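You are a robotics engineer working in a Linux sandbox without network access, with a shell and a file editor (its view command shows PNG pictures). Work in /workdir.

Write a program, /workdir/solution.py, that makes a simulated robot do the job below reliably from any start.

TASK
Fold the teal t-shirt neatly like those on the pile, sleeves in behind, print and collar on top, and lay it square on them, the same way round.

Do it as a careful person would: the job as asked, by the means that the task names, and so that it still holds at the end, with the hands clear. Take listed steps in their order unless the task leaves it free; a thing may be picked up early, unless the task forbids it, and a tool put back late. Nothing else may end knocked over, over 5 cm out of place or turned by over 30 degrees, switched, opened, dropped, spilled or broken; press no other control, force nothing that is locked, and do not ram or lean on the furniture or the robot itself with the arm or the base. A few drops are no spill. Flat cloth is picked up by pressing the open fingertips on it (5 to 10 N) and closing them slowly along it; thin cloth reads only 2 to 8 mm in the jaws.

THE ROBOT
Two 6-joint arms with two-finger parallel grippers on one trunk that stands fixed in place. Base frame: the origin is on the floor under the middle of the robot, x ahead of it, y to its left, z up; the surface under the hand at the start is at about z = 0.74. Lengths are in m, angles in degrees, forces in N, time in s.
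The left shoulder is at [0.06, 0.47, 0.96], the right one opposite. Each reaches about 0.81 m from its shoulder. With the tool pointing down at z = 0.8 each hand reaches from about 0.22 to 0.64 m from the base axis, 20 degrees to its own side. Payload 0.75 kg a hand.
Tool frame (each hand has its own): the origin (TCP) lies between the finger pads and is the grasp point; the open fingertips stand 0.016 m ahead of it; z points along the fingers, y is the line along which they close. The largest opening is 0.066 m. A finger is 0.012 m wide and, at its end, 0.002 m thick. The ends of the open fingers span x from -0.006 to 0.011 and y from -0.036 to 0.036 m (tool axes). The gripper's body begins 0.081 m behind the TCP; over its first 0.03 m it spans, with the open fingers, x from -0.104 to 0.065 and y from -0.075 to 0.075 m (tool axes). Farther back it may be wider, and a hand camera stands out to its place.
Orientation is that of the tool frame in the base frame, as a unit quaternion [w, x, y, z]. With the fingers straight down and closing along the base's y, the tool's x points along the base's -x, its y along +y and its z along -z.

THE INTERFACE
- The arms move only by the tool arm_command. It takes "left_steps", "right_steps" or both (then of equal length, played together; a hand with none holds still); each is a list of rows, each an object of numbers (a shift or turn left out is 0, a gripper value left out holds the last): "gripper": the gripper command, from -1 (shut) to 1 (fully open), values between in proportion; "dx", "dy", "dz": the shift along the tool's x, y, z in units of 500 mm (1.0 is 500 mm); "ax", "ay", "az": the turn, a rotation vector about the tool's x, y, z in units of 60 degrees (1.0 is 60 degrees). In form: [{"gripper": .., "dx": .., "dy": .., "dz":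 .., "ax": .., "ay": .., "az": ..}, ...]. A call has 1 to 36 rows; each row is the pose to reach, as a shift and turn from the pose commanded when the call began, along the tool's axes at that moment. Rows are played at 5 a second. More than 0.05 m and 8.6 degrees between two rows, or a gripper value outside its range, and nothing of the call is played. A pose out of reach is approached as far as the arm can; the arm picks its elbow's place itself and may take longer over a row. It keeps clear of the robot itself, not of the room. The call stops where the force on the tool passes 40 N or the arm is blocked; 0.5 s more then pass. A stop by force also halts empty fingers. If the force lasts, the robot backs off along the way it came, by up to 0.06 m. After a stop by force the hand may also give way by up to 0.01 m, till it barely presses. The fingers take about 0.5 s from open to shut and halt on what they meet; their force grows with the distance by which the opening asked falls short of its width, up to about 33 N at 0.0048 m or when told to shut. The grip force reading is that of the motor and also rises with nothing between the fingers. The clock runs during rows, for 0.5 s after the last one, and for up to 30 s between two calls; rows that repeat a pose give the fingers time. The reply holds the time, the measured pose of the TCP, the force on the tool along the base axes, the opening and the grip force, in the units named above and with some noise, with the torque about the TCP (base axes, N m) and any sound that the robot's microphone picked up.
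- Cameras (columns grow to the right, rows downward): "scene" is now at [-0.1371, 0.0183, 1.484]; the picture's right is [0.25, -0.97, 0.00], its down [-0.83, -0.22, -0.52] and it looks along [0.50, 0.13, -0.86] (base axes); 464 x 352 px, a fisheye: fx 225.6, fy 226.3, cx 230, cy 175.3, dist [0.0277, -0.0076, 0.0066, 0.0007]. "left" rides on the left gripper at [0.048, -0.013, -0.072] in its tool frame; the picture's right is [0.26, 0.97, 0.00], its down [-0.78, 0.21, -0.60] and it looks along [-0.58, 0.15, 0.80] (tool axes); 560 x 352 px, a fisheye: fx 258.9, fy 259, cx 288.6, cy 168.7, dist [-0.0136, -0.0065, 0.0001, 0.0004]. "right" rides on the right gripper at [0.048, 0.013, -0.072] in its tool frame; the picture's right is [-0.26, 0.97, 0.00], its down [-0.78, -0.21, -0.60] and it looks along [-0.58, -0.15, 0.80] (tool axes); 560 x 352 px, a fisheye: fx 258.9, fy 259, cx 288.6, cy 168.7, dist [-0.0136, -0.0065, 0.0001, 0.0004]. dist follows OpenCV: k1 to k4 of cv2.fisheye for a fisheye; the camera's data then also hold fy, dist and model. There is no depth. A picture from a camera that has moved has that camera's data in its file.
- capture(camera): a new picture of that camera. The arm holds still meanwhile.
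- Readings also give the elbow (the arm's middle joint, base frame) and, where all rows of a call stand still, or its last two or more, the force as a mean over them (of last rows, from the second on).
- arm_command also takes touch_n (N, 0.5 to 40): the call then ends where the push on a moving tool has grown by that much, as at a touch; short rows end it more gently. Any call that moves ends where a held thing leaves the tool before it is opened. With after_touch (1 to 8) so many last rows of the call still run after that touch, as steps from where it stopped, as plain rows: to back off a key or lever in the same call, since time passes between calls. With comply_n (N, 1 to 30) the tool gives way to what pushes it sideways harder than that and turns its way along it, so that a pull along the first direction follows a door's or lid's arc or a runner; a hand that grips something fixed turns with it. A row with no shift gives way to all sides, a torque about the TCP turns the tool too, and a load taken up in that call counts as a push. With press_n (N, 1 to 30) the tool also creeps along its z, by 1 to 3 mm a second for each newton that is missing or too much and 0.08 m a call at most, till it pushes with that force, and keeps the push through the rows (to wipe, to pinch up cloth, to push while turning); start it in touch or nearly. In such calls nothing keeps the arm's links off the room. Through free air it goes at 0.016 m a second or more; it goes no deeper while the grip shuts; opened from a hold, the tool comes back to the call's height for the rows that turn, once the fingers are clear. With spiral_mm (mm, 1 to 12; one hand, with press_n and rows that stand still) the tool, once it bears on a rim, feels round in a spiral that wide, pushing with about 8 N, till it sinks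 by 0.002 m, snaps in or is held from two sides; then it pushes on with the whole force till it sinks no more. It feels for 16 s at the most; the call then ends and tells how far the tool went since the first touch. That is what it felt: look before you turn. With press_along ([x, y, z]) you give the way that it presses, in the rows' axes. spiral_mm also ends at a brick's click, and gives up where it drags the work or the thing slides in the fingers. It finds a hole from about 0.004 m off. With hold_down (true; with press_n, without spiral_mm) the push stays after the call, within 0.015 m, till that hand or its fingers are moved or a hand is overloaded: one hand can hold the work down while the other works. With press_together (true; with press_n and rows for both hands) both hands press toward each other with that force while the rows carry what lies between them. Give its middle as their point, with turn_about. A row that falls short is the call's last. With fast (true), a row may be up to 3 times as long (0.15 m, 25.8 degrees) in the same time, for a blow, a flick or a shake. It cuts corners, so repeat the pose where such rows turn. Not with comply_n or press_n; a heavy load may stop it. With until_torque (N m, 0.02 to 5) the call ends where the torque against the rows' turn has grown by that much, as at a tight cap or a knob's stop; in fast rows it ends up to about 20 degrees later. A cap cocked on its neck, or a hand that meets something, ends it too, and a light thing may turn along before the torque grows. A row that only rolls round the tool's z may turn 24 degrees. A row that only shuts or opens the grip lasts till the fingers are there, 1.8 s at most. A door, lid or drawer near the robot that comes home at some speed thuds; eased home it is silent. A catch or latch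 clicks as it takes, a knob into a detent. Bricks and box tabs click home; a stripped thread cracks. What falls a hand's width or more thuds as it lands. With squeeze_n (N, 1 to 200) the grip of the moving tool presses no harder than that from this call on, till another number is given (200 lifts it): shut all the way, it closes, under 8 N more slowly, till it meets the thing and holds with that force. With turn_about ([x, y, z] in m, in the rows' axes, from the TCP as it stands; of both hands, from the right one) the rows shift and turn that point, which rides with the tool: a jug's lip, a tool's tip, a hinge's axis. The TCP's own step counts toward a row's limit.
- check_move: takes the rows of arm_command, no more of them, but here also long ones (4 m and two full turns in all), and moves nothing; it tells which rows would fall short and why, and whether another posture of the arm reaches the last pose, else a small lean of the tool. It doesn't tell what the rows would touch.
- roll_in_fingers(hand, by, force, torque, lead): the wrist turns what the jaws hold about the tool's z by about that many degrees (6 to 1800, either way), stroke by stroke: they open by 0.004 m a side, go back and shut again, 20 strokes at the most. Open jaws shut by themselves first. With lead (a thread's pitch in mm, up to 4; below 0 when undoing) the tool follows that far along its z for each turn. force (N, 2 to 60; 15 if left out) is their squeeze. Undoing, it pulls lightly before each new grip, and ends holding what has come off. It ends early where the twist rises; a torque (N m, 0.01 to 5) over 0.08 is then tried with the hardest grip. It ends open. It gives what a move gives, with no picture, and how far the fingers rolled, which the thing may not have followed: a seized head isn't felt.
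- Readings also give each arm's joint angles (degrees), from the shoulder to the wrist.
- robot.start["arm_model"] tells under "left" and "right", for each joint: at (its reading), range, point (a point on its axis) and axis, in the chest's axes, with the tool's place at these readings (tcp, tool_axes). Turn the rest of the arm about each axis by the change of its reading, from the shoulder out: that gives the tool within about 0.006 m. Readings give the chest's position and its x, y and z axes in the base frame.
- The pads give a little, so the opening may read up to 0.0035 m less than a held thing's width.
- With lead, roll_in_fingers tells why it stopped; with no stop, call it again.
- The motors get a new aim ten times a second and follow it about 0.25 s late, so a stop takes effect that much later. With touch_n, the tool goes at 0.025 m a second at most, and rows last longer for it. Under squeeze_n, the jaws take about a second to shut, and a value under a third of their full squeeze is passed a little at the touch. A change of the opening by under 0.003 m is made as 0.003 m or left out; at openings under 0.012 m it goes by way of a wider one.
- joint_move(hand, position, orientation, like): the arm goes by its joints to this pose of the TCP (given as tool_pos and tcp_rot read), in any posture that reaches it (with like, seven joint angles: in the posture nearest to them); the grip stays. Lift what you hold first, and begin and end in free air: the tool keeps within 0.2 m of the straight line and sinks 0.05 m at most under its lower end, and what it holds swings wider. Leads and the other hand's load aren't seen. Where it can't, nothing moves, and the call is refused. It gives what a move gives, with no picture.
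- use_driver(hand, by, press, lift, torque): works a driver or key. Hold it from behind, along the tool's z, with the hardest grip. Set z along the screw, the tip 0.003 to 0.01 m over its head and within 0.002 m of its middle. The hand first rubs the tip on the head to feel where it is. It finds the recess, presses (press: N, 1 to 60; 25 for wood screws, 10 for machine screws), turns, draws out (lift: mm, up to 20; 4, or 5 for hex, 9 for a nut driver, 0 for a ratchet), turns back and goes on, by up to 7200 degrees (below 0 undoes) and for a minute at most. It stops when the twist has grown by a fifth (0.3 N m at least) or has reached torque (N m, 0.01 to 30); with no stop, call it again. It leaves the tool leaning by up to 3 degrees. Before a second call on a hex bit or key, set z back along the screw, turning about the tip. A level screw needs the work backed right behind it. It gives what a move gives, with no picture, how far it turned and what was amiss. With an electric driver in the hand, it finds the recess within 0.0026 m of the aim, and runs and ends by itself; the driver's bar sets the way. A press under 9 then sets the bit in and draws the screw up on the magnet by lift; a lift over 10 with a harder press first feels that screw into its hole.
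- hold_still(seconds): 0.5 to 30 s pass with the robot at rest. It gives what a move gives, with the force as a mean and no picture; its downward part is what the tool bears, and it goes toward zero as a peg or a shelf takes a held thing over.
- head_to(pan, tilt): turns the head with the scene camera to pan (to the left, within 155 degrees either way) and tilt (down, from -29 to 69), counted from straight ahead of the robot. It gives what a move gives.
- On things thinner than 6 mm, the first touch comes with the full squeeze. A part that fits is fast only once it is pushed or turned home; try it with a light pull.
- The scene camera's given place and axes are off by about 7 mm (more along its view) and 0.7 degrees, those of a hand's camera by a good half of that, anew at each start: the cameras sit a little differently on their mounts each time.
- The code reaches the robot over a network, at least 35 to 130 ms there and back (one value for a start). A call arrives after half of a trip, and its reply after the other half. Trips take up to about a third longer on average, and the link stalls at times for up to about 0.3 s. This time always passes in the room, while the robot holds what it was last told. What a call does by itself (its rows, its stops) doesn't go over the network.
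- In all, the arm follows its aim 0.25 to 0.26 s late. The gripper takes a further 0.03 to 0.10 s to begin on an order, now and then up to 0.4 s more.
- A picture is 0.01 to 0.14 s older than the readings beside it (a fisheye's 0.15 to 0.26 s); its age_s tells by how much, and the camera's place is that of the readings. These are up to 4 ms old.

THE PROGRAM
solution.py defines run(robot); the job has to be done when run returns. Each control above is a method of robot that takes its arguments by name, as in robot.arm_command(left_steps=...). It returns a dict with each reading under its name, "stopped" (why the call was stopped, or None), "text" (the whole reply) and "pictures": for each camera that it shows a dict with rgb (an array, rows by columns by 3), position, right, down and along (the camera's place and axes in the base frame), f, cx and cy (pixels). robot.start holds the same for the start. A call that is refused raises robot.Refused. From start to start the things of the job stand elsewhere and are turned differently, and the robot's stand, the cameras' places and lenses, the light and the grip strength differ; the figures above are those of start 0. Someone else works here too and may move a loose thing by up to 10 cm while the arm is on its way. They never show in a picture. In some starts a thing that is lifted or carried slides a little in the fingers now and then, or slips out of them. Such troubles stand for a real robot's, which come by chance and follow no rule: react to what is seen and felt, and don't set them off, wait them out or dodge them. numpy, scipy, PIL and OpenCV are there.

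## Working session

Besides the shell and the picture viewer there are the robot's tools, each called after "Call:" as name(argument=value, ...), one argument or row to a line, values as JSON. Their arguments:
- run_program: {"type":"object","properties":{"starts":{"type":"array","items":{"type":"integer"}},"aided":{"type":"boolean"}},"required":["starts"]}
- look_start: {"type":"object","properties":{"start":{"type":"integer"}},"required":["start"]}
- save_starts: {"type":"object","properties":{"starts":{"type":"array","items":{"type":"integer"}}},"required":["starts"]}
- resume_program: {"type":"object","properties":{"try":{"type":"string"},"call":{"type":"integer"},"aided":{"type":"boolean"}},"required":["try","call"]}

Start 0 reads:
time_s: 0.0
left_tool_pos: [0.3721, 0.2443, 1.0043]
left_tcp_rot: [-0.008, 0.001, 1.0, 0.006]
left_contact_force: [-0.6, 0.1, -0.5]
left_torque: [0.01, 0.05, -0.02]
left_width: 0.0659
left_grasp_force: 0.1
left_joint angles: [35.9, 6.5, 0.0, 92.7, 0.0, 82.1, 35.7]
left_elbow: [0.1349, 0.416, 1.251]
right_tool_pos: [0.333, -0.1153, 0.9925]
right_tcp_rot: [-0.007, -0.002, 1.0, -0.009]
right_contact_force: [0.2, 0.4, -0.3]
right_torque: [0.01, -0.02, 0.02]
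right_width: 0.0659
right_grasp_force: 0.0
right_joint angles: [52.4, 19.0, 0.0, 77.2, 0.1, 85.2, 52.1]
right_elbow: [0.1539, -0.3477, 1.2242]
chest position: [0.0001, -0.0001, 0.96]
chest axes: [[1.0, 0.0, 0.0], [0.0, 1.0, 0.0], [0.0, 0.0, 1.0]]
head pan, tilt: [14.7, 58.8]
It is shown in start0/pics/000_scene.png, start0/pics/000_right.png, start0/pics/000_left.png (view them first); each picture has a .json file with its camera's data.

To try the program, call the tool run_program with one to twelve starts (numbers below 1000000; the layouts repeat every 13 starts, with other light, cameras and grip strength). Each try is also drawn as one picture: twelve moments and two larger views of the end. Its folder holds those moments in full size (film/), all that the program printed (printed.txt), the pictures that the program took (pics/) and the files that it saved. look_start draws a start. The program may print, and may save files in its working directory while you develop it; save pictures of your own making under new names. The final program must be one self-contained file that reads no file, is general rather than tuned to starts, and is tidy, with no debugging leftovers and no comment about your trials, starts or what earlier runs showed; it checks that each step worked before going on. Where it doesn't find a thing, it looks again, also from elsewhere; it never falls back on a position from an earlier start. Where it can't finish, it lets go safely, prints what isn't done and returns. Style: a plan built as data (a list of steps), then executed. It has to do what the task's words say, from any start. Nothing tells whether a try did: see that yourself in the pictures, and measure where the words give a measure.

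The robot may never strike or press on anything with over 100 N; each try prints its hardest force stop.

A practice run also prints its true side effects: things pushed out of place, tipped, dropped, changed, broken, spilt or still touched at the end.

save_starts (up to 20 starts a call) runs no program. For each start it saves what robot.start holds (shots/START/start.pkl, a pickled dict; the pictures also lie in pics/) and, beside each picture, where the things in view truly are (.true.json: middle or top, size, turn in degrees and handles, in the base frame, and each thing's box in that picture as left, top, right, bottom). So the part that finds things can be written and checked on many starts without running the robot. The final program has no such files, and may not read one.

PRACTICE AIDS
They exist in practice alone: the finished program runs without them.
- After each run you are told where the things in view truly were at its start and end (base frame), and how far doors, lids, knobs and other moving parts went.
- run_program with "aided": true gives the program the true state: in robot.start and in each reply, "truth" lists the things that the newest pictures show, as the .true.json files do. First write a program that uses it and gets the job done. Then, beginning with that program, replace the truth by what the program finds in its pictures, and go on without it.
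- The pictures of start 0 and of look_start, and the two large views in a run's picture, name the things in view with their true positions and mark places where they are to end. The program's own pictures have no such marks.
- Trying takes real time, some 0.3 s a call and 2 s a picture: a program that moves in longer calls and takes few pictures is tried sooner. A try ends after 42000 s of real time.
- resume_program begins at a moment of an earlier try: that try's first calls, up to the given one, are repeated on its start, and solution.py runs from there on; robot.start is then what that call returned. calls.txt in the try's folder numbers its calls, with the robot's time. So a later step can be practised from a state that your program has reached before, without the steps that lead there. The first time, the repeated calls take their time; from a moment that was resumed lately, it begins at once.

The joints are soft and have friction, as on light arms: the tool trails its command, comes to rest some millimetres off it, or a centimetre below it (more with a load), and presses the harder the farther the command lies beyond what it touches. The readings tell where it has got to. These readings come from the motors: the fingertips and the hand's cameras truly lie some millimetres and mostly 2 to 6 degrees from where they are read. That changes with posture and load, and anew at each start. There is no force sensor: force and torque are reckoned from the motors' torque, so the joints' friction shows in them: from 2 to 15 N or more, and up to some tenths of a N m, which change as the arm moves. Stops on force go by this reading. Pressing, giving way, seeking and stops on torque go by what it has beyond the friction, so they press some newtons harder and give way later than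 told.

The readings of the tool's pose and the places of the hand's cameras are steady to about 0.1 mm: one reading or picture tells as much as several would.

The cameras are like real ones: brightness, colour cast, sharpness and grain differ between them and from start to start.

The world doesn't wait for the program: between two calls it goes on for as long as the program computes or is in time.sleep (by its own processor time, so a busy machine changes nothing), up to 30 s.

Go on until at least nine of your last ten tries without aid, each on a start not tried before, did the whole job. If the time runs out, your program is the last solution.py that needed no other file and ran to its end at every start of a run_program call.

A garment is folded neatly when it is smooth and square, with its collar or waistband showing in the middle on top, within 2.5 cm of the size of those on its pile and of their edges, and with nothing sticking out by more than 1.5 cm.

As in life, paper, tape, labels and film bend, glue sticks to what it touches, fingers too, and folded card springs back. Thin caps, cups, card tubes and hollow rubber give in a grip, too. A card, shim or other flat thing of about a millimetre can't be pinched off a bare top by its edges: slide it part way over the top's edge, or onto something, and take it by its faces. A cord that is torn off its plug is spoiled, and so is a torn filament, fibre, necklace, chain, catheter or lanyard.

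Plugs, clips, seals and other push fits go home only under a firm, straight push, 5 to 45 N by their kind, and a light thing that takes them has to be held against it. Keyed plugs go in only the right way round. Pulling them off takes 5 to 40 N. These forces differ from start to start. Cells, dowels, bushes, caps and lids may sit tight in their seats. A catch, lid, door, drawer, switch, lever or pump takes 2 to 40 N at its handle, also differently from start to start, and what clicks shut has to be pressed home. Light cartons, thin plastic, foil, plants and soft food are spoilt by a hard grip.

```bash
cd /workdir; ls -laR . | head -50; cat start0/pics/*.json; nproc; free -g; python3 -c "import cv2, scipy, numpy; print(cv2.__version__, scipy.__version__, numpy.__version__)"; python3 --version
```

```text
.:
total 16
drwxr-xr-x  4 agent agent 4096 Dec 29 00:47 .
drwxr-xr-x 22 root  root  4096 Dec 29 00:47 ..
drwxr-xr-x  2 agent agent 4096 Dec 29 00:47 pics
drwxr-xr-x  3 agent agent 4096 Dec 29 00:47 start0

./pics:
total 8
drwxr-xr-x 2 agent agent 4096 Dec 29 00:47 .
drwxr-xr-x 4 agent agent 4096 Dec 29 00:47 ..

./start0:
total 12
drwxr-xr-x 3 agent agent 4096 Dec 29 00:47 .
drwxr-xr-x 4 agent agent 4096 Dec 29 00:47 ..
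drwxr-xr-x 2 agent agent 4096 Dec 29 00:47 pics

./start0/pics:
total 740
drwxr-xr-x 2 agent agent   4096 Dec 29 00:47 .
drwxr-xr-x 3 agent agent   4096 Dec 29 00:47 ..
-rw-r--r-- 1 agent agent    272 Jan  1  1970 000_left.json
-rw-r--r-- 1 agent agent 226784 Jan  1  1970 000_left.png
-rw-r--r-- 1 agent agent    277 Jan  1  1970 000_right.json
-rw-r--r-- 1 agent agent 277700 Jan  1  1970 000_right.png
-rw-r--r-- 1 agent agent    272 Jan  1  1970 000_scene.json
-rw-r--r-- 1 agent agent 227739 Jan  1  1970 000_scene.png
{"position": [0.3239, 0.2304, 1.0774], "right": [-0.2548, 0.9668, 0.0167], "down": [0.7859, 0.197, 0.5862], "along": [0.5635, 0.1625, -0.81], "f": 258.9, "cx": 288.6, "cy": 168.7, "fy": 259.0, "dist": [-0.0136, -0.0065, 0.0001, 0.0004], "model": "fisheye", "age_s": 0.239}{"position": [0.2862, -0.1004, 1.0645], "right": [0.2508, 0.9679, -0.0204], "down": [0.7859, -0.1913, 0.588], "along": [0.5652, -0.1635, -0.8087], "f": 258.9, "cx": 288.6, "cy": 168.7, "fy": 259.0, "dist": [-0.0136, -0.0065, 0.0001, 0.0004], "model": "fisheye", "age_s": 0.193}{"position": [-0.1371, 0.0183, 1.484], "right": [0.2541, -0.9672, 0.0], "down": [-0.8273, -0.2174, -0.518], "along": [0.501, 0.1316, -0.8554], "f": 225.6, "cx": 230.0, "cy": 175.3, "fy": 226.3, "dist": [0.0277, -0.0076, 0.0066, 0.0007], "model": "fisheye", "age_s": 0.207}2
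               total        used        free      shared  buff/cache   available
Mem:               3           0           3           0           0           3
Swap:              0           0           0
4.12.0 1.16.1 2.3.5
Python 3.13.15
```

View /workdir/start0/pics/000_scene.png

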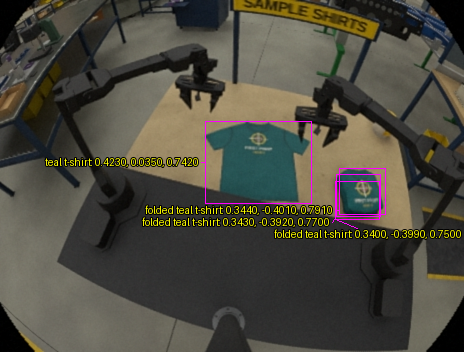

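View /workdir/start0/pics/000_left.png

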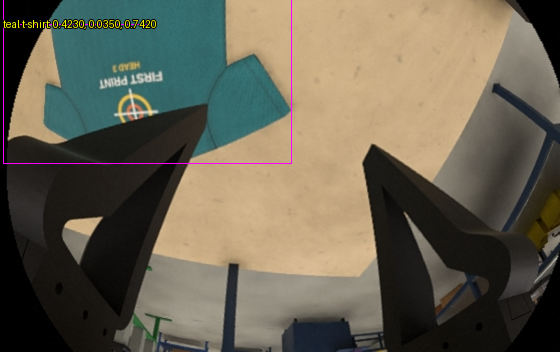

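View /workdir/start0/pics/000_right.png

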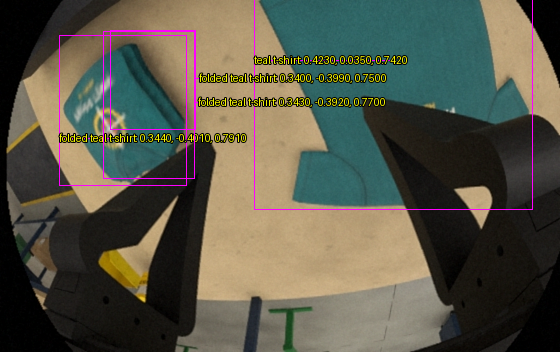

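Call:
save_starts(
  starts=[0,1,2,3,4,5,6,7,8,9,10,11,12,13,14,15,16,17,18,19],
)

```text
shots/0: start.pkl, pics/000_scene.true.json, pics/000_right.true.json, pics/000_left.true.json
shots/1: start.pkl, pics/000_scene.true.json, pics/000_right.true.json, pics/000_left.true.json
shots/2: start.pkl, pics/000_scene.true.json, pics/000_right.true.json, pics/000_left.true.json
shots/3: start.pkl, pics/000_scene.true.json, pics/000_right.true.json, pics/000_left.true.json
shots/4: start.pkl, pics/000_scene.true.json, pics/000_right.true.json, pics/000_left.true.json
shots/5: start.pkl, pics/000_scene.true.json, pics/000_right.true.json, pics/000_left.true.json
shots/6: start.pkl, pics/000_scene.true.json, pics/000_right.true.json, pics/000_left.true.json
shots/7: start.pkl, pics/000_scene.true.json, pics/000_right.true.json, pics/000_left.true.json
shots/8: start.pkl, pics/000_scene.true.json, pics/000_right.true.json, pics/000_left.true.json
shots/9: start.pkl, pics/000_scene.true.json, pics/000_right.true.json, pics/000_left.true.json
shots/10: start.pkl, pics/000_scene.true.json, pics/000_right.true.json, pics/000_left.true.json
shots/11: start.pkl, pics/000_scene.true.json, pics/000_right.true.json, pics/000_left.true.json
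shots/12: start.pkl, pics/000_scene.true.json, pics/000_right.true.json, pics/000_left.true.json
shots/13: start.pkl, pics/000_scene.true.json, pics/000_right.true.json, pics/000_left.true.json
shots/14: start.pkl, pics/000_scene.true.json, pics/000_right.true.json, pics/000_left.true.json
shots/15: start.pkl, pics/000_scene.true.json, pics/000_right.true.json, pics/000_left.true.json
shots/16: start.pkl, pics/000_scene.true.json, pics/000_right.true.json, pics/000_left.true.json
shots/17: start.pkl, pics/000_scene.true.json, pics/000_right.true.json, pics/000_left.true.json
shots/18: start.pkl, pics/000_scene.true.json, pics/000_right.true.json, pics/000_left.true.json
shots/19: start.pkl, pics/000_scene.true.json, pics/000_right.true.json, pics/000_left.true.json
```

```bash
cd /workdir; ls -R shots/0; cat shots/0/pics/000_scene.true.json; echo; python3 -c "
import pickle,json
d=pickle.load(open('shots/0/start.pkl','rb'))
for k,v in d.items():
    if k=='pictures':
        for c,p in v.items(): print(c,{a:(b if a!='rgb' else b.shape) for a,b in p.items()})
    else: print(k,':',v)
for s in range(20):
    t=json.load(open(f'shots/{s}/pics/000_scene.true.json'))
    print(s,json.dumps(t))
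"
```

```text
shots/0:
pics
start.pkl

shots/0/pics:
000_left.json
000_left.png
000_left.true.json
000_right.json
000_right.png
000_right.true.json
000_scene.json
000_scene.png
000_scene.true.json
{"time_s": 0.0, "things": [{"name": "teal t-shirt", "centre": [0.423, 0.035, 0.742], "corners": [[0.567, -0.171, 0.743], [0.476, 0.281, 0.743], [0.192, 0.142, 0.742], [0.252, -0.153, 0.742]], "top_z": 0.749, "own_corners": [[0.192, 0.142, 0.742], [0.252, -0.153, 0.742], [0.567, -0.171, 0.743], [0.476, 0.281, 0.743]], "lies_open": 1.0, "neck": [0.599, 0.071, 0.742], "box": [205, 121, 311, 203]}, {"name": "folded teal t-shirt", "centre": [0.344, -0.401, 0.791], "size": [0.18, 0.199, 0.02], "yaw": -78.0, "tilt": 0, "foot_top_z": [0.781, 0.801], "box": [339, 168, 385, 214]}, {"name": "folded teal t-shirt", "centre": [0.343, -0.392, 0.77], "size": [0.18, 0.199, 0.02], "yaw": -76.0, "tilt": 0, "foot_top_z": [0.758, 0.783], "box": [336, 174, 380, 216]}, {"name": "folded teal t-shirt", "centre": [0.34, -0.399, 0.75], "size": [0.18, 0.199, 0.02], "yaw": -79.0, "tilt": 0, "foot_top_z": [0.737, 0.762], "box": [335, 181, 379, 219]}]}
stopped : None
text : time_s: 0.0
left_tool_pos: [0.3721, 0.2443, 1.0043]
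left_tcp_rot: [-0.008, 0.001, 1.0, 0.006]
left_contact_force: [-0.6, 0.1, -0.5]
left_torque: [0.01, 0.05, -0.02]
left_width: 0.0659
left_grasp_force: 0.1
left_joint angles: [35.9, 6.5, 0.0, 92.7, 0.0, 82.1, 35.7]
left_elbow: [0.1349, 0.416, 1.251]
right_tool_pos: [0.333, -0.1153, 0.9925]
right_tcp_rot: [-0.007, -0.002, 1.0, -0.009]
right_contact_force: [0.2, 0.4, -0.3]
right_torque: [0.01, -0.02, 0.02]
right_width: 0.0659
right_grasp_force: 0.0
right_joint angles: [52.4, 19.0, 0.0, 77.2, 0.1, 85.2, 52.1]
right_elbow: [0.1539, -0.3477, 1.2242]
chest position: [0.0001, -0.0001, 0.96]
chest axes: [[1.0, 0.0, 0.0], [0.0, 1.0, 0.0], [0.0, 0.0, 1.0]]
head pan, tilt: [14.7, 58.8]
time_s : 0.0
left_tool_pos : [0.3721, 0.2443, 1.0043]
left_tcp_rot : [-0.008, 0.001, 1.0, 0.006]
left_contact_force : [-0.6, 0.1, -0.5]
left_torque : [0.01, 0.05, -0.02]
left_width : 0.0659
left_grasp_force : 0.1
left_joint angles : [35.9, 6.5, 0.0, 92.7, 0.0, 82.1, 35.7]
left_elbow : [0.1349, 0.416, 1.251]
right_tool_pos : [0.333, -0.1153, 0.9925]
right_tcp_rot : [-0.007, -0.002, 1.0, -0.009]
right_contact_force : [0.2, 0.4, -0.3]
right_torque : [0.01, -0.02, 0.02]
right_width : 0.0659
right_grasp_force : 0.0
right_joint angles : [52.4, 19.0, 0.0, 77.2, 0.1, 85.2, 52.1]
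right_elbow : [0.1539, -0.3477, 1.2242]
chest position : [0.0001, -0.0001, 0.96]
chest axes : [[1.0, 0.0, 0.0], [0.0, 1.0, 0.0], [0.0, 0.0, 1.0]]
head pan, tilt : [14.7, 58.8]
scene {'position': array([-0.1371,  0.0183,  1.484 ]), 'right': array([ 0.2541, -0.9672,  0.    ]), 'down': array([-0.8273, -0.2174, -0.518 ]), 'along': array([ 0.501 ,  0.1316, -0.8554]), 'f': 225.6, 'cx': 230.0, 'cy': 175.3, 'fy': 226.3, 'dist': array([ 0.0277, -0.0076,  0.0066,  0.0007]), 'model': 'fisheye', 'age_s': 0.207, 'rgb': (352, 464, 3)}
right {'position': array([ 0.2862, -0.1004,  1.0645]), 'right': array([ 0.2508,  0.9679, -0.0204]), 'down': array([ 0.7859, -0.1913,  0.588 ]), 'along': array([ 0.5652, -0.1635, -0.8087]), 'f': 258.9, 'cx': 288.6, 'cy': 168.7, 'fy': 259.0, 'dist': array([-0.0136, -0.0065,  0.0001,  0.0004]), 'model': 'fisheye', 'age_s': 0.193, 'rgb': (352, 560, 3)}
left {'position': array([0.3239, 0.2304, 1.0774]), 'right': array([-0.2548,  0.9668,  0.0167]), 'down': array([0.7859, 0.197 , 0.5862]), 'along': array([ 0.5635,  0.1625, -0.81  ]), 'f': 258.9, 'cx': 288.6, 'cy': 168.7, 'fy': 259.0, 'dist': array([-0.0136, -0.0065,  0.0001,  0.0004]), 'model': 'fisheye', 'age_s': 0.239, 'rgb': (352, 560, 3)}
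arm_model : {'left': {'at': [35.88, 6.45, 0.0, 92.66, -0.01, 82.07, 35.71], 'range': [[-175.0, 175.0], [-104.0, 70.0], [0.0, 0.0], [2.0, 178.0], [-175.0, 175.0], [-105.0, 126.0], [-175.0, 175.0]], 'point': [[0.06, 0.47, -0.048], [0.06, 0.47, 0.0], [0.06, 0.47, 0.0], [0.1353, 0.4156, 0.2914], [0.2953, 0.2998, 0.2597], [0.3753, 0.2419, 0.2439], [0.3735, 0.2432, 0.1392]], 'axis': [[0.0, 0.0, -1.0], [0.5861, 0.8102, 0.0], [0.0, 0.0, 0.0], [0.5861, 0.8102, 0.0], [-0.8, 0.5787, 0.1584], [0.5861, 0.8102, 0.0001], [0.0167, -0.0122, 0.9998]], 'slides': [False, False, False, False, False, False, False], 'tcp': [0.372, 0.2444, 0.0442], 'tool_axes': [[-0.9999, 0.0021, 0.0159], [0.0023, 0.9999, 0.0121], [-0.0159, 0.0122, -0.9998]]}, 'right': {'at': [52.38, 18.98, 0.0, 77.17, 0.07, 85.2, 52.11], 'range': [[-175.0, 175.0], [-104.0, 70.0], [0.0, 0.0], [2.0, 178.0], [-175.0, 175.0], [-105.0, 126.0], [-175.0, 175.0]], 'point': [[0.06, -0.47, -0.0481], [0.06, -0.47, 0.0], [0.06, -0.47, 0.0], [0.1539, -0.3481, 0.2643], [0.2753, -0.1906, 0.2429], [0.336, -0.1119, 0.2322], [0.3344, -0.1137, 0.1275]], 'axis': [[0.0, 0.0, 1.0], [-0.7921, 0.6104, 0.0], [0.0, 0.0, 0.0], [-0.7921, 0.6104, 0.0], [0.6069, 0.7875, -0.1071], [-0.792, 0.6105, 0.0012], [-0.0153, -0.0179, -0.9997]], 'slides': [False, False, False, False, False, False, False], 'tcp': [0.333, -0.1154, 0.0325], 'tool_axes': [[-0.9999, -0.0036, 0.0146], [-0.0039, 0.9998, -0.0178], [-0.0145, -0.0179, -0.9997]]}}
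0 {"time_s": 0.0, "things": [{"name": "teal t-shirt", "centre": [0.423, 0.035, 0.742], "corners": [[0.567, -0.171, 0.743], [0.476, 0.281, 0.743], [0.192, 0.142, 0.742], [0.252, -0.153, 0.742]], "top_z": 0.749, "own_corners": [[0.192, 0.142, 0.742], [0.252, -0.153, 0.742], [0.567, -0.171, 0.743], [0.476, 0.281, 0.743]], "lies_open": 1.0, "neck": [0.599, 0.071, 0.742], "box": [205, 121, 311, 203]}, {"name": "folded teal t-shirt", "centre": [0.344, -0.401, 0.791], "size": [0.18, 0.199, 0.02], "yaw": -78.0, "tilt": 0, "foot_top_z": [0.781, 0.801], "box": [339, 168, 385, 214]}, {"name": "folded teal t-shirt", "centre": [0.343, -0.392, 0.77], "size": [0.18, 0.199, 0.02], "yaw": -76.0, "tilt": 0, "foot_top_z": [0.758, 0.783], "box": [336, 174, 380, 216]}, {"name": "folded teal t-shirt", "centre": [0.34, -0.399, 0.75], "size": [0.18, 0.199, 0.02], "yaw": -79.0, "tilt": 0, "foot_top_z": [0.737, 0.762], "box": [335, 181, 379, 219]}]}
1 {"time_s": 0.0, "things": [{"name": "teal t-shirt", "centre": [0.453, 0.061, 0.742], "corners": [[0.56, -0.166, 0.743], [0.547, 0.294, 0.743], [0.244, 0.206, 0.742], [0.252, -0.095, 0.742]], "top_z": 0.749, "own_corners": [[0.244, 0.206, 0.742], [0.252, -0.095, 0.742], [0.56, -0.166, 0.743], [0.547, 0.294, 0.743]], "lies_open": 1.0, "neck": [0.633, 0.066, 0.742], "box": [249, 122, 359, 221]}, {"name": "folded teal t-shirt", "centre": [0.348, -0.386, 0.791], "size": [0.18, 0.199, 0.02], "yaw": -84.0, "tilt": 0, "foot_top_z": [0.781, 0.801], "box": [372, 204, 416, 267]}, {"name": "folded teal t-shirt", "centre": [0.348, -0.378, 0.77], "size": [0.18, 0.199, 0.02], "yaw": -83.0, "tilt": 0, "foot_top_z": [0.758, 0.783], "box": [368, 205, 410, 267]}, {"name": "folded teal t-shirt", "centre": [0.344, -0.385, 0.75], "size": [0.18, 0.199, 0.02], "yaw": -86.0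, "tilt": 0, "foot_top_z": [0.737, 0.762], "box": [366, 210, 408, 270]}]}
2 {"time_s": 0.0, "things": [{"name": "teal t-shirt", "centre": [0.423, 0.016, 0.742], "corners": [[0.556, 0.23, 0.743], [0.241, 0.195, 0.742], [0.198, -0.103, 0.742], [0.49, -0.226, 0.743]], "top_z": 0.749, "own_corners": [[0.241, 0.195, 0.742], [0.198, -0.103, 0.742], [0.49, -0.226, 0.743], [0.556, 0.23, 0.743]], "lies_open": 1.0, "neck": [0.601, -0.01, 0.742], "box": [217, 77, 335, 165]}, {"name": "folded teal t-shirt", "centre": [0.357, -0.362, 0.791], "size": [0.18, 0.199, 0.02], "yaw": -79.0, "tilt": 0, "foot_top_z": [0.781, 0.801], "box": [342, 125, 385, 173]}, {"name": "folded teal t-shirt", "centre": [0.357, -0.353, 0.77], "size": [0.18, 0.199, 0.02], "yaw": -77.0, "tilt": 0, "foot_top_z": [0.758, 0.783], "box": [338, 130, 381, 174]}, {"name": "folded teal t-shirt", "centre": [0.353, -0.361, 0.75], "size": [0.18, 0.199, 0.02], "yaw": -80.0, "tilt": 0, "foot_top_z": [0.737, 0.762], "box": [339, 138, 380, 178]}]}
3 {"time_s": 0.0, "things": [{"name": "teal t-shirt", "centre": [0.474, -0.041, 0.742], "corners": [[0.583, 0.185, 0.743], [0.274, 0.117, 0.742], [0.263, -0.184, 0.742], [0.566, -0.275, 0.743]], "top_z": 0.749, "own_corners": [[0.274, 0.117, 0.742], [0.263, -0.184, 0.742], [0.566, -0.275, 0.743], [0.583, 0.185, 0.743]], "lies_open": 1.0, "neck": [0.654, -0.048, 0.742], "box": [239, 187, 345, 279]}, {"name": "folded teal t-shirt", "centre": [0.453, -0.484, 0.791], "size": [0.18, 0.199, 0.02], "yaw": -112.0, "tilt": 0, "foot_top_z": [0.781, 0.801], "box": [366, 216, 412, 271]}, {"name": "folded teal t-shirt", "centre": [0.453, -0.48, 0.77], "size": [0.18, 0.199, 0.02], "yaw": -111.0, "tilt": 0, "foot_top_z": [0.758, 0.783], "box": [363, 219, 405, 271]}, {"name": "folded teal t-shirt",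 "centre": [0.445, -0.484, 0.75], "size": [0.18, 0.199, 0.02], "yaw": -114.0, "tilt": 0, "foot_top_z": [0.737, 0.762], "box": [361, 231, 403, 276]}]}
4 {"time_s": 0.0, "things": [{"name": "teal t-shirt", "centre": [0.495, -0.087, 0.742], "corners": [[0.648, -0.286, 0.743], [0.538, 0.161, 0.743], [0.26, 0.011, 0.742], [0.332, -0.282, 0.742]], "top_z": 0.749, "own_corners": [[0.26, 0.011, 0.742], [0.332, -0.282, 0.742], [0.648, -0.286, 0.743], [0.538, 0.161, 0.743]], "lies_open": 1.0, "neck": [0.67, -0.044, 0.742], "box": [139, 66, 256, 153]}, {"name": "folded teal t-shirt", "centre": [0.367, -0.467, 0.791], "size": [0.18, 0.199, 0.02], "yaw": -102.0, "tilt": 0, "foot_top_z": [0.781, 0.801], "box": [270, 74, 318, 113]}, {"name": "folded teal t-shirt", "centre": [0.368, -0.462, 0.77], "size": [0.18, 0.199, 0.02], "yaw": -101.0, "tilt": 0, "foot_top_z": [0.758, 0.783], "box": [268, 85, 316, 116]}, {"name": "folded teal t-shirt", "centre": [0.36, -0.467, 0.75], "size": [0.18, 0.199, 0.02], "yaw": -104.0, "tilt": 0, "foot_top_z": [0.737, 0.762], "box": [271, 94, 315, 120]}]}
5 {"time_s": 0.0, "things": [{"name": "teal t-shirt", "centre": [0.484, 0.015, 0.742], "corners": [[0.658, 0.197, 0.743], [0.344, 0.227, 0.742], [0.24, -0.056, 0.743], [0.5, -0.236, 0.743]], "top_z": 0.749, "own_corners": [[0.344, 0.227, 0.742], [0.24, -0.056, 0.743], [0.5, -0.236, 0.743], [0.658, 0.197, 0.743]], "lies_open": 1.0, "neck": [0.654, -0.047, 0.742], "box": [195, 204, 313, 292]}, {"name": "folded teal t-shirt", "centre": [0.38, -0.409, 0.791], "size": [0.18, 0.199, 0.02], "yaw": -60.0, "tilt": 0, "foot_top_z": [0.781, 0.801], "box": [326, 235, 385, 290]}, {"name": "folded teal t-shirt", "centre": [0.376, -0.408, 0.77], "size": [0.18, 0.199, 0.02], "yaw": -59.0, "tilt": 0, "foot_top_z": [0.758,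 0.783], "box": [323, 246, 373, 293]}, {"name": "folded teal t-shirt", "centre": [0.375, -0.414, 0.75], "size": [0.18, 0.199, 0.02], "yaw": -61.0, "tilt": 0, "foot_top_z": [0.737, 0.762], "box": [323, 255, 379, 296]}]}
6 {"time_s": 0.0, "things": [{"name": "teal t-shirt", "centre": [0.426, -0.061, 0.742], "corners": [[0.534, 0.166, 0.743], [0.225, 0.095, 0.742], [0.216, -0.206, 0.742], [0.52, -0.294, 0.743]], "top_z": 0.749, "own_corners": [[0.225, 0.095, 0.742], [0.216, -0.206, 0.742], [0.52, -0.294, 0.743], [0.534, 0.166, 0.743]], "lies_open": 1.0, "neck": [0.606, -0.067, 0.742], "box": [113, 95, 225, 190]}, {"name": "folded teal t-shirt", "centre": [0.365, -0.437, 0.791], "size": [0.18, 0.199, 0.02], "yaw": -110.0, "tilt": 0, "foot_top_z": [0.781, 0.801], "box": [236, 84, 285, 122]}, {"name": "folded teal t-shirt", "centre": [0.365, -0.433, 0.77], "size": [0.18, 0.199, 0.02], "yaw": -109.0, "tilt": 0, "foot_top_z": [0.758, 0.783], "box": [235, 94, 282, 125]}, {"name": "folded teal t-shirt", "centre": [0.357, -0.437, 0.75], "size": [0.18, 0.199, 0.02], "yaw": -111.0, "tilt": 0, "foot_top_z": [0.737, 0.762], "box": [242, 118, 283, 129]}]}
7 {"time_s": 0.0, "things": [{"name": "teal t-shirt", "centre": [0.441, -0.047, 0.742], "corners": [[0.577, -0.259, 0.743], [0.504, 0.196, 0.743], [0.215, 0.069, 0.742], [0.262, -0.228, 0.742]], "top_z": 0.749, "own_corners": [[0.215, 0.069, 0.742], [0.262, -0.228, 0.742], [0.577, -0.259, 0.743], [0.504, 0.196, 0.743]], "lies_open": 1.0, "neck": [0.619, -0.019, 0.742], "box": [259, 90, 363, 183]}, {"name": "folded teal t-shirt", "centre": [0.346, -0.446, 0.791], "size": [0.18, 0.199, 0.02], "yaw": -72.0, "tilt": 0, "foot_top_z": [0.781, 0.801], "box": [374, 159, 413, 209]}, {"name": "folded teal t-shirt", "centre": [0.344, -0.437, 0.77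], "size": [0.18, 0.199, 0.02], "yaw": -71.0, "tilt": 0, "foot_top_z": [0.758, 0.783], "box": [370, 162, 408, 209]}, {"name": "folded teal t-shirt", "centre": [0.341, -0.445, 0.75], "size": [0.18, 0.199, 0.02], "yaw": -73.0, "tilt": 0, "foot_top_z": [0.737, 0.762], "box": [369, 170, 407, 213]}]}
8 {"time_s": 0.0, "things": [{"name": "teal t-shirt", "centre": [0.433, -0.077, 0.742], "corners": [[0.561, -0.293, 0.743], [0.505, 0.164, 0.743], [0.211, 0.048, 0.742], [0.247, -0.251, 0.742]], "top_z": 0.749, "own_corners": [[0.211, 0.048, 0.742], [0.247, -0.251, 0.742], [0.561, -0.293, 0.743], [0.505, 0.164, 0.743]], "lies_open": 1.0, "neck": [0.612, -0.055, 0.742], "box": [157, 206, 272, 293]}, {"name": "folded teal t-shirt", "centre": [0.363, -0.419, 0.791], "size": [0.18, 0.199, 0.02], "yaw": -71.0, "tilt": 0, "foot_top_z": [0.781, 0.801], "box": [275, 213, 331, 259]}, {"name": "folded teal t-shirt", "centre": [0.361, -0.41, 0.77], "size": [0.18, 0.199, 0.02], "yaw": -70.0, "tilt": 0, "foot_top_z": [0.758, 0.783], "box": [273, 228, 323, 262]}, {"name": "folded teal t-shirt", "centre": [0.358, -0.418, 0.75], "size": [0.18, 0.199, 0.02], "yaw": -72.0, "tilt": 0, "foot_top_z": [0.737, 0.762], "box": [274, 236, 327, 265]}]}
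9 {"time_s": 0.0, "things": [{"name": "teal t-shirt", "centre": [0.433, -0.076, 0.742], "corners": [[0.559, -0.293, 0.743], [0.507, 0.165, 0.743], [0.212, 0.051, 0.742], [0.246, -0.249, 0.742]], "top_z": 0.749, "own_corners": [[0.212, 0.051, 0.742], [0.246, -0.249, 0.742], [0.559, -0.293, 0.743], [0.507, 0.165, 0.743]], "lies_open": 1.0, "neck": [0.612, -0.055, 0.742], "box": [186, 174, 295, 256]}, {"name": "folded teal t-shirt", "centre": [0.321, -0.411, 0.791], "size": [0.18, 0.199, 0.02], "yaw": -86.0, "tilt": 0, "foot_top_z": [0.781, 0.801], "box": [304, 199, 359, 246]}, {"name": "folded teal t-shirt", "centre": [0.321, -0.403, 0.77], "size": [0.18, 0.199, 0.02], "yaw": -84.0, "tilt": 0, "foot_top_z": [0.758, 0.783], "box": [302, 209, 353, 249]}, {"name": "folded teal t-shirt", "centre": [0.316, -0.411, 0.75], "size": [0.18, 0.199, 0.02], "yaw": -87.0, "tilt": 0, "foot_top_z": [0.737, 0.762], "box": [303, 216, 354, 252]}]}
10 {"time_s": 0.0, "things": [{"name": "teal t-shirt", "centre": [0.428, 0.04, 0.742], "corners": [[0.591, -0.152, 0.743], [0.46, 0.29, 0.743], [0.189, 0.127, 0.742], [0.275, -0.162, 0.742]], "top_z": 0.749, "own_corners": [[0.189, 0.127, 0.742], [0.275, -0.162, 0.742], [0.591, -0.152, 0.743], [0.46, 0.29, 0.743]], "lies_open": 1.0, "neck": [0.601, 0.092, 0.742], "box": [264, 196, 372, 301]}, {"name": "folded teal t-shirt", "centre": [0.351, -0.337, 0.791], "size": [0.18, 0.199, 0.02], "yaw": -114.0, "tilt": 0, "foot_top_z": [0.781, 0.801], "box": [362, 256, 429, 332]}, {"name": "folded teal t-shirt", "centre": [0.35, -0.333, 0.77], "size": [0.18, 0.199, 0.02], "yaw": -113.0, "tilt": 0, "foot_top_z": [0.758, 0.783], "box": [359, 262, 410, 331]}, {"name": "folded teal t-shirt", "centre": [0.342, -0.337, 0.75], "size": [0.18, 0.199, 0.02], "yaw": -116.0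, "tilt": 0, "foot_top_z": [0.737, 0.762], "box": [356, 280, 406, 335]}]}
11 {"time_s": 0.0, "things": [{"name": "teal t-shirt", "centre": [0.502, -0.089, 0.742], "corners": [[0.61, -0.316, 0.743], [0.596, 0.144, 0.743], [0.292, 0.056, 0.742], [0.301, -0.245, 0.742]], "top_z": 0.749, "own_corners": [[0.292, 0.056, 0.742], [0.301, -0.245, 0.742], [0.61, -0.316, 0.743], [0.596, 0.144, 0.743]], "lies_open": 1.0, "neck": [0.682, -0.084, 0.742], "box": [204, 63, 314, 137]}]}
12 {"time_s": 0.0, "things": [{"name": "teal t-shirt", "centre": [0.401, 0.07, 0.742], "corners": [[0.498, -0.162, 0.743], [0.505, 0.298, 0.743], [0.198, 0.224, 0.742], [0.194, -0.077, 0.742]], "top_z": 0.749, "own_corners": [[0.198, 0.224, 0.742], [0.194, -0.077, 0.742], [0.498, -0.162, 0.743], [0.505, 0.298, 0.743]], "lies_open": 1.0, "neck": [0.581, 0.067, 0.742], "box": [163, 81, 277, 156]}, {"name": "folded teal t-shirt", "centre": [0.337, -0.327, 0.791], "size": [0.18, 0.199, 0.02], "yaw": -72.0, "tilt": 0, "foot_top_z": [0.781, 0.801], "box": [293, 103, 347, 151]}, {"name": "folded teal t-shirt", "centre": [0.335, -0.318, 0.77], "size": [0.18, 0.199, 0.02], "yaw": -71.0, "tilt": 0, "foot_top_z": [0.758, 0.783], "box": [291, 117, 343, 154]}, {"name": "folded teal t-shirt", "centre": [0.332, -0.326, 0.75], "size": [0.18, 0.199, 0.02], "yaw": -73.0, "tilt": 0, "foot_top_z": [0.737, 0.762], "box": [293, 126, 343, 157]}]}
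13 {"time_s": 0.0, "things": [{"name": "teal t-shirt", "centre": [0.423, 0.035, 0.742], "corners": [[0.567, -0.171, 0.743], [0.476, 0.28, 0.743], [0.192, 0.142, 0.742], [0.252, -0.153, 0.742]], "top_z": 0.749, "own_corners": [[0.192, 0.142, 0.742], [0.252, -0.153, 0.742], [0.567, -0.171, 0.743], [0.476, 0.28, 0.743]], "lies_open": 1.0, "neck": [0.599, 0.07, 0.742], "box": [224, 97, 330, 185]}, {"name": "folded teal t-shirt", "centre": [0.344, -0.401, 0.791], "size": [0.18, 0.199, 0.02], "yaw": -78.0, "tilt": 0, "foot_top_z": [0.781, 0.801], "box": [354, 158, 395, 208]}, {"name": "folded teal t-shirt", "centre": [0.343, -0.392, 0.77], "size": [0.18, 0.199, 0.02], "yaw": -76.0, "tilt": 0, "foot_top_z": [0.758, 0.783], "box": [351, 163, 388, 210]}, {"name": "folded teal t-shirt", "centre": [0.34, -0.399, 0.75], "size": [0.18, 0.199, 0.02], "yaw": -79.0, "tilt": 0, "foot_top_z": [0.737, 0.762], "box": [350, 170, 389, 213]}]}
14 {"time_s": 0.0, "things": [{"name": "teal t-shirt", "centre": [0.453, 0.061, 0.742], "corners": [[0.56, -0.166, 0.743], [0.547, 0.294, 0.743], [0.244, 0.206, 0.742], [0.252, -0.095, 0.742]], "top_z": 0.749, "own_corners": [[0.244, 0.206, 0.742], [0.252, -0.095, 0.742], [0.56, -0.166, 0.743], [0.547, 0.294, 0.743]], "lies_open": 1.0, "neck": [0.633, 0.066, 0.742], "box": [236, 139, 343, 232]}, {"name": "folded teal t-shirt", "centre": [0.348, -0.386, 0.791], "size": [0.18, 0.199, 0.02], "yaw": -84.0, "tilt": 0, "foot_top_z": [0.781, 0.801], "box": [363, 204, 408, 264]}, {"name": "folded teal t-shirt", "centre": [0.348, -0.378, 0.77], "size": [0.18, 0.199, 0.02], "yaw": -83.0, "tilt": 0, "foot_top_z": [0.758, 0.783], "box": [359, 208, 404, 264]}, {"name": "folded teal t-shirt", "centre": [0.343, -0.385, 0.75], "size": [0.18, 0.199, 0.02], "yaw": -86.0,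 "tilt": 0, "foot_top_z": [0.737, 0.762], "box": [358, 214, 402, 267]}]}
15 {"time_s": 0.0, "things": [{"name": "teal t-shirt", "centre": [0.423, 0.016, 0.742], "corners": [[0.555, 0.23, 0.743], [0.241, 0.195, 0.742], [0.198, -0.103, 0.742], [0.49, -0.226, 0.743]], "top_z": 0.749, "own_corners": [[0.241, 0.195, 0.742], [0.198, -0.103, 0.742], [0.49, -0.226, 0.743], [0.555, 0.23, 0.743]], "lies_open": 1.0, "neck": [0.601, -0.009, 0.742], "box": [155, 195, 262, 277]}, {"name": "folded teal t-shirt", "centre": [0.357, -0.362, 0.791], "size": [0.18, 0.199, 0.02], "yaw": -79.0, "tilt": 0, "foot_top_z": [0.781, 0.801], "box": [273, 204, 330, 250]}, {"name": "folded teal t-shirt", "centre": [0.357, -0.353, 0.77], "size": [0.18, 0.199, 0.02], "yaw": -77.0, "tilt": 0, "foot_top_z": [0.758, 0.783], "box": [272, 219, 325, 254]}, {"name": "folded teal t-shirt", "centre": [0.353, -0.361, 0.75], "size": [0.18, 0.199, 0.02], "yaw": -80.0, "tilt": 0, "foot_top_z": [0.737, 0.762], "box": [273, 225, 327, 257]}]}
16 {"time_s": 0.0, "things": [{"name": "teal t-shirt", "centre": [0.474, -0.041, 0.742], "corners": [[0.583, 0.185, 0.743], [0.275, 0.117, 0.742], [0.263, -0.184, 0.742], [0.566, -0.275, 0.743]], "top_z": 0.749, "own_corners": [[0.275, 0.117, 0.742], [0.263, -0.184, 0.742], [0.566, -0.275, 0.743], [0.583, 0.185, 0.743]], "lies_open": 1.0, "neck": [0.654, -0.048, 0.742], "box": [232, 70, 340, 158]}, {"name": "folded teal t-shirt", "centre": [0.453, -0.484, 0.791], "size": [0.18, 0.199, 0.02], "yaw": -112.0, "tilt": 0, "foot_top_z": [0.781, 0.801], "box": [360, 108, 403, 157]}, {"name": "folded teal t-shirt", "centre": [0.453, -0.48, 0.77], "size": [0.18, 0.199, 0.02], "yaw": -111.0, "tilt": 0, "foot_top_z": [0.758, 0.783], "box": [357, 111, 391, 157]}]}
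17 {"time_s": 0.0, "things": [{"name": "teal t-shirt", "centre": [0.495, -0.087, 0.742], "corners": [[0.648, -0.286, 0.743], [0.538, 0.161, 0.743], [0.26, 0.011, 0.742], [0.332, -0.282, 0.742]], "top_z": 0.749, "own_corners": [[0.26, 0.011, 0.742], [0.332, -0.282, 0.742], [0.648, -0.286, 0.743], [0.538, 0.161, 0.743]], "lies_open": 1.0, "neck": [0.67, -0.044, 0.742], "box": [189, 126, 296, 205]}, {"name": "folded teal t-shirt", "centre": [0.367, -0.467, 0.791], "size": [0.18, 0.199, 0.02], "yaw": -102.0, "tilt": 0, "foot_top_z": [0.781, 0.801], "box": [319, 154, 359, 195]}, {"name": "folded teal t-shirt", "centre": [0.368, -0.462, 0.77], "size": [0.18, 0.199, 0.02], "yaw": -101.0, "tilt": 0, "foot_top_z": [0.758, 0.783], "box": [315, 158, 355, 197]}, {"name": "folded teal t-shirt", "centre": [0.36, -0.467, 0.75], "size": [0.18, 0.199, 0.02], "yaw": -104.0, "tilt": 0, "foot_top_z": [0.737, 0.762], "box": [315, 166, 354, 201]}]}
18 {"time_s": 0.0, "things": [{"name": "teal t-shirt", "centre": [0.484, 0.015, 0.742], "corners": [[0.658, 0.197, 0.743], [0.344, 0.227, 0.742], [0.24, -0.056, 0.743], [0.5, -0.235, 0.743]], "top_z": 0.749, "own_corners": [[0.344, 0.227, 0.742], [0.24, -0.056, 0.743], [0.5, -0.235, 0.743], [0.658, 0.197, 0.743]], "lies_open": 1.0, "neck": [0.654, -0.047, 0.742], "box": [253, 117, 365, 216]}, {"name": "folded teal t-shirt", "centre": [0.38, -0.409, 0.791], "size": [0.18, 0.199, 0.02], "yaw": -60.0, "tilt": 0, "foot_top_z": [0.781, 0.801], "box": [375, 196, 424, 248]}, {"name": "folded teal t-shirt", "centre": [0.376, -0.408, 0.77], "size": [0.18, 0.199, 0.02], "yaw": -59.0, "tilt": 0, "foot_top_z": [0.758, 0.783], "box": [372, 198, 411, 250]}, {"name": "folded teal t-shirt", "centre": [0.375, -0.414, 0.75], "size": [0.18, 0.199, 0.02], "yaw": -61.0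, "tilt": 0, "foot_top_z": [0.737, 0.762], "box": [371, 207, 417, 253]}]}
19 {"time_s": 0.0, "things": [{"name": "teal t-shirt", "centre": [0.426, -0.061, 0.742], "corners": [[0.534, 0.166, 0.743], [0.225, 0.095, 0.742], [0.216, -0.206, 0.742], [0.52, -0.294, 0.743]], "top_z": 0.749, "own_corners": [[0.225, 0.095, 0.742], [0.216, -0.206, 0.742], [0.52, -0.294, 0.743], [0.534, 0.166, 0.743]], "lies_open": 1.0, "neck": [0.606, -0.067, 0.742], "box": [152, 169, 259, 257]}, {"name": "folded teal t-shirt", "centre": [0.365, -0.437, 0.791], "size": [0.18, 0.199, 0.02], "yaw": -110.0, "tilt": 0, "foot_top_z": [0.781, 0.801], "box": [280, 175, 324, 214]}, {"name": "folded teal t-shirt", "centre": [0.365, -0.433, 0.77], "size": [0.18, 0.199, 0.02], "yaw": -109.0, "tilt": 0, "foot_top_z": [0.758, 0.783], "box": [278, 181, 321, 216]}, {"name": "folded teal t-shirt", "centre": [0.357, -0.437, 0.75], "size": [0.18, 0.199, 0.02], "yaw": -111.0, "tilt": 0, "foot_top_z": [0.737, 0.762], "box": [280, 209, 320, 221]}]}
```

```bash
cd /workdir; mkdir -p dev; python3 -c "
from PIL import Image
ims=[Image.open(f'shots/{s}/pics/000_scene.png') for s in range(16)]
W,H=ims[0].size
o=Image.new('RGB',(W*4,H*4))
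for i,im in enumerate(ims): o.paste(im,((i%4)*W,(i//4)*H))
o.save('dev/all.png')
"
```

```text
(no output)
```

View /workdir/dev/all.png

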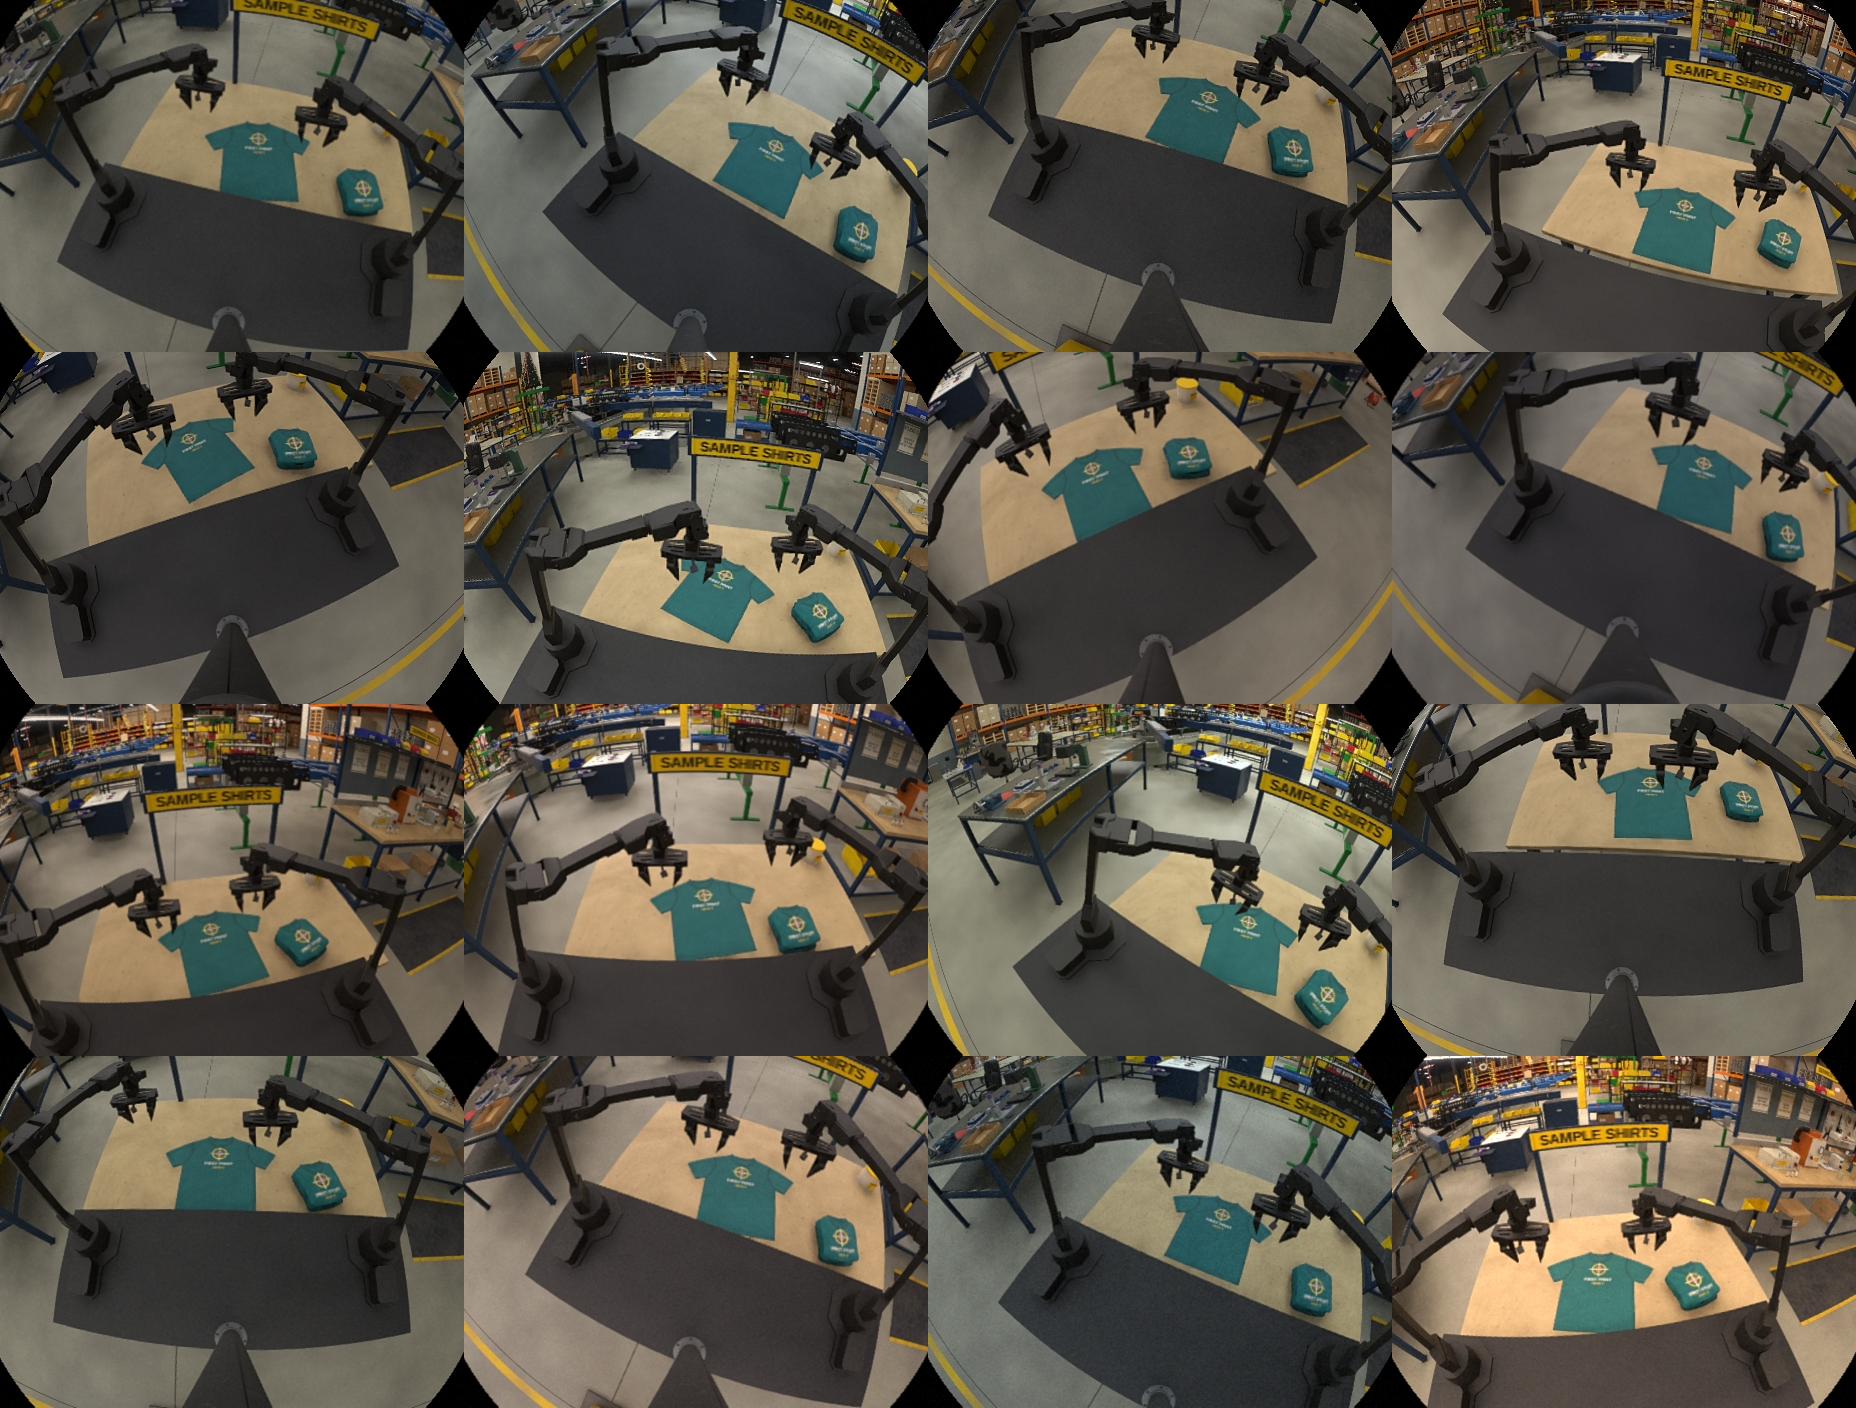

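```bash
cd /workdir; cat > dev/geo.py <<'E'
import numpy as np, cv2, pickle, json
def project(cam,P):
    P=np.asarray(P,float); d=P-np.asarray(cam['position'])
    x=d@np.asarray(cam['right']);y=d@np.asarray(cam['down']);z=d@np.asarray(cam['along'])
    r=np.hypot(x,y)+1e-12; th=np.arctan2(r,z); k=cam['dist']
    t=th*(1+k[0]*th**2+k[1]*th**4+k[2]*th**6+k[3]*th**8)
    return np.stack([cam['cx']+cam['f']*t*x/r,cam['cy']+cam['fy']*t*y/r],-1)
def top(cam,z=0.742,xr=(0.1,0.9),yr=(-0.7,0.5),res=0.001):
    xs=np.arange(xr[1],xr[0],-res);ys=np.arange(yr[1],yr[0],-res)
    X,Y=np.meshgrid(xs,ys,indexing='ij')
    uv=project(cam,np.stack([X,Y,np.full_like(X,z)],-1)).astype(np.float32)
    return cv2.remap(cam['rgb'],uv[...,0],uv[...,1],cv2.INTER_CUBIC)
def grid(im,xr=(0.1,0.9),yr=(-0.7,0.5),res=0.001,step=0.1):
    im=im.copy()
    for x in np.arange(np.ceil(xr[0]/step)*step,xr[1],step):
        r=int((xr[1]-x)/res); cv2.line(im,(0,r),(im.shape[1],r),(255,255,255),1); cv2.putText(im,f'{x:.2f}',(0,r-2),0,0.4,(255,0,0))
    for y in np.arange(np.ceil(yr[0]/step)*step,yr[1],step):
        c=int((yr[1]-y)/res); cv2.line(im,(c,0),(c,im.shape[0]),(255,255,255),1); cv2.putText(im,f'{y:.2f}',(c+2,12),0,0.4,(255,0,0))
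    return im
def load(path):
    from PIL import Image
    c=json.load(open(path.replace('.png','.json'))); c['rgb']=np.array(Image.open(path).convert('RGB')); return c
def save(p,im):
    cv2.imwrite(p,im[...,::-1] if im.ndim==3 else im)
E
cd dev; python3 -c "
from geo import *
ims=[]
for s in (12,9):
    d=pickle.load(open(f'../shots/{s}/start.pkl','rb'))
    im=grid(top(d['pictures']['scene']))
    t=json.load(open(f'../shots/{s}/pics/000_scene.true.json'))['things'][0]
    for p in t['corners']+[t['neck'],t['centre']]:
        cv2.circle(im,(int((0.5-p[1])*1000),int((0.9-p[0])*1000)),4,(255,0,0),-1)
    ims.append(im)
save('t.png',np.vstack(ims))
"
```

```text
(no output)
```

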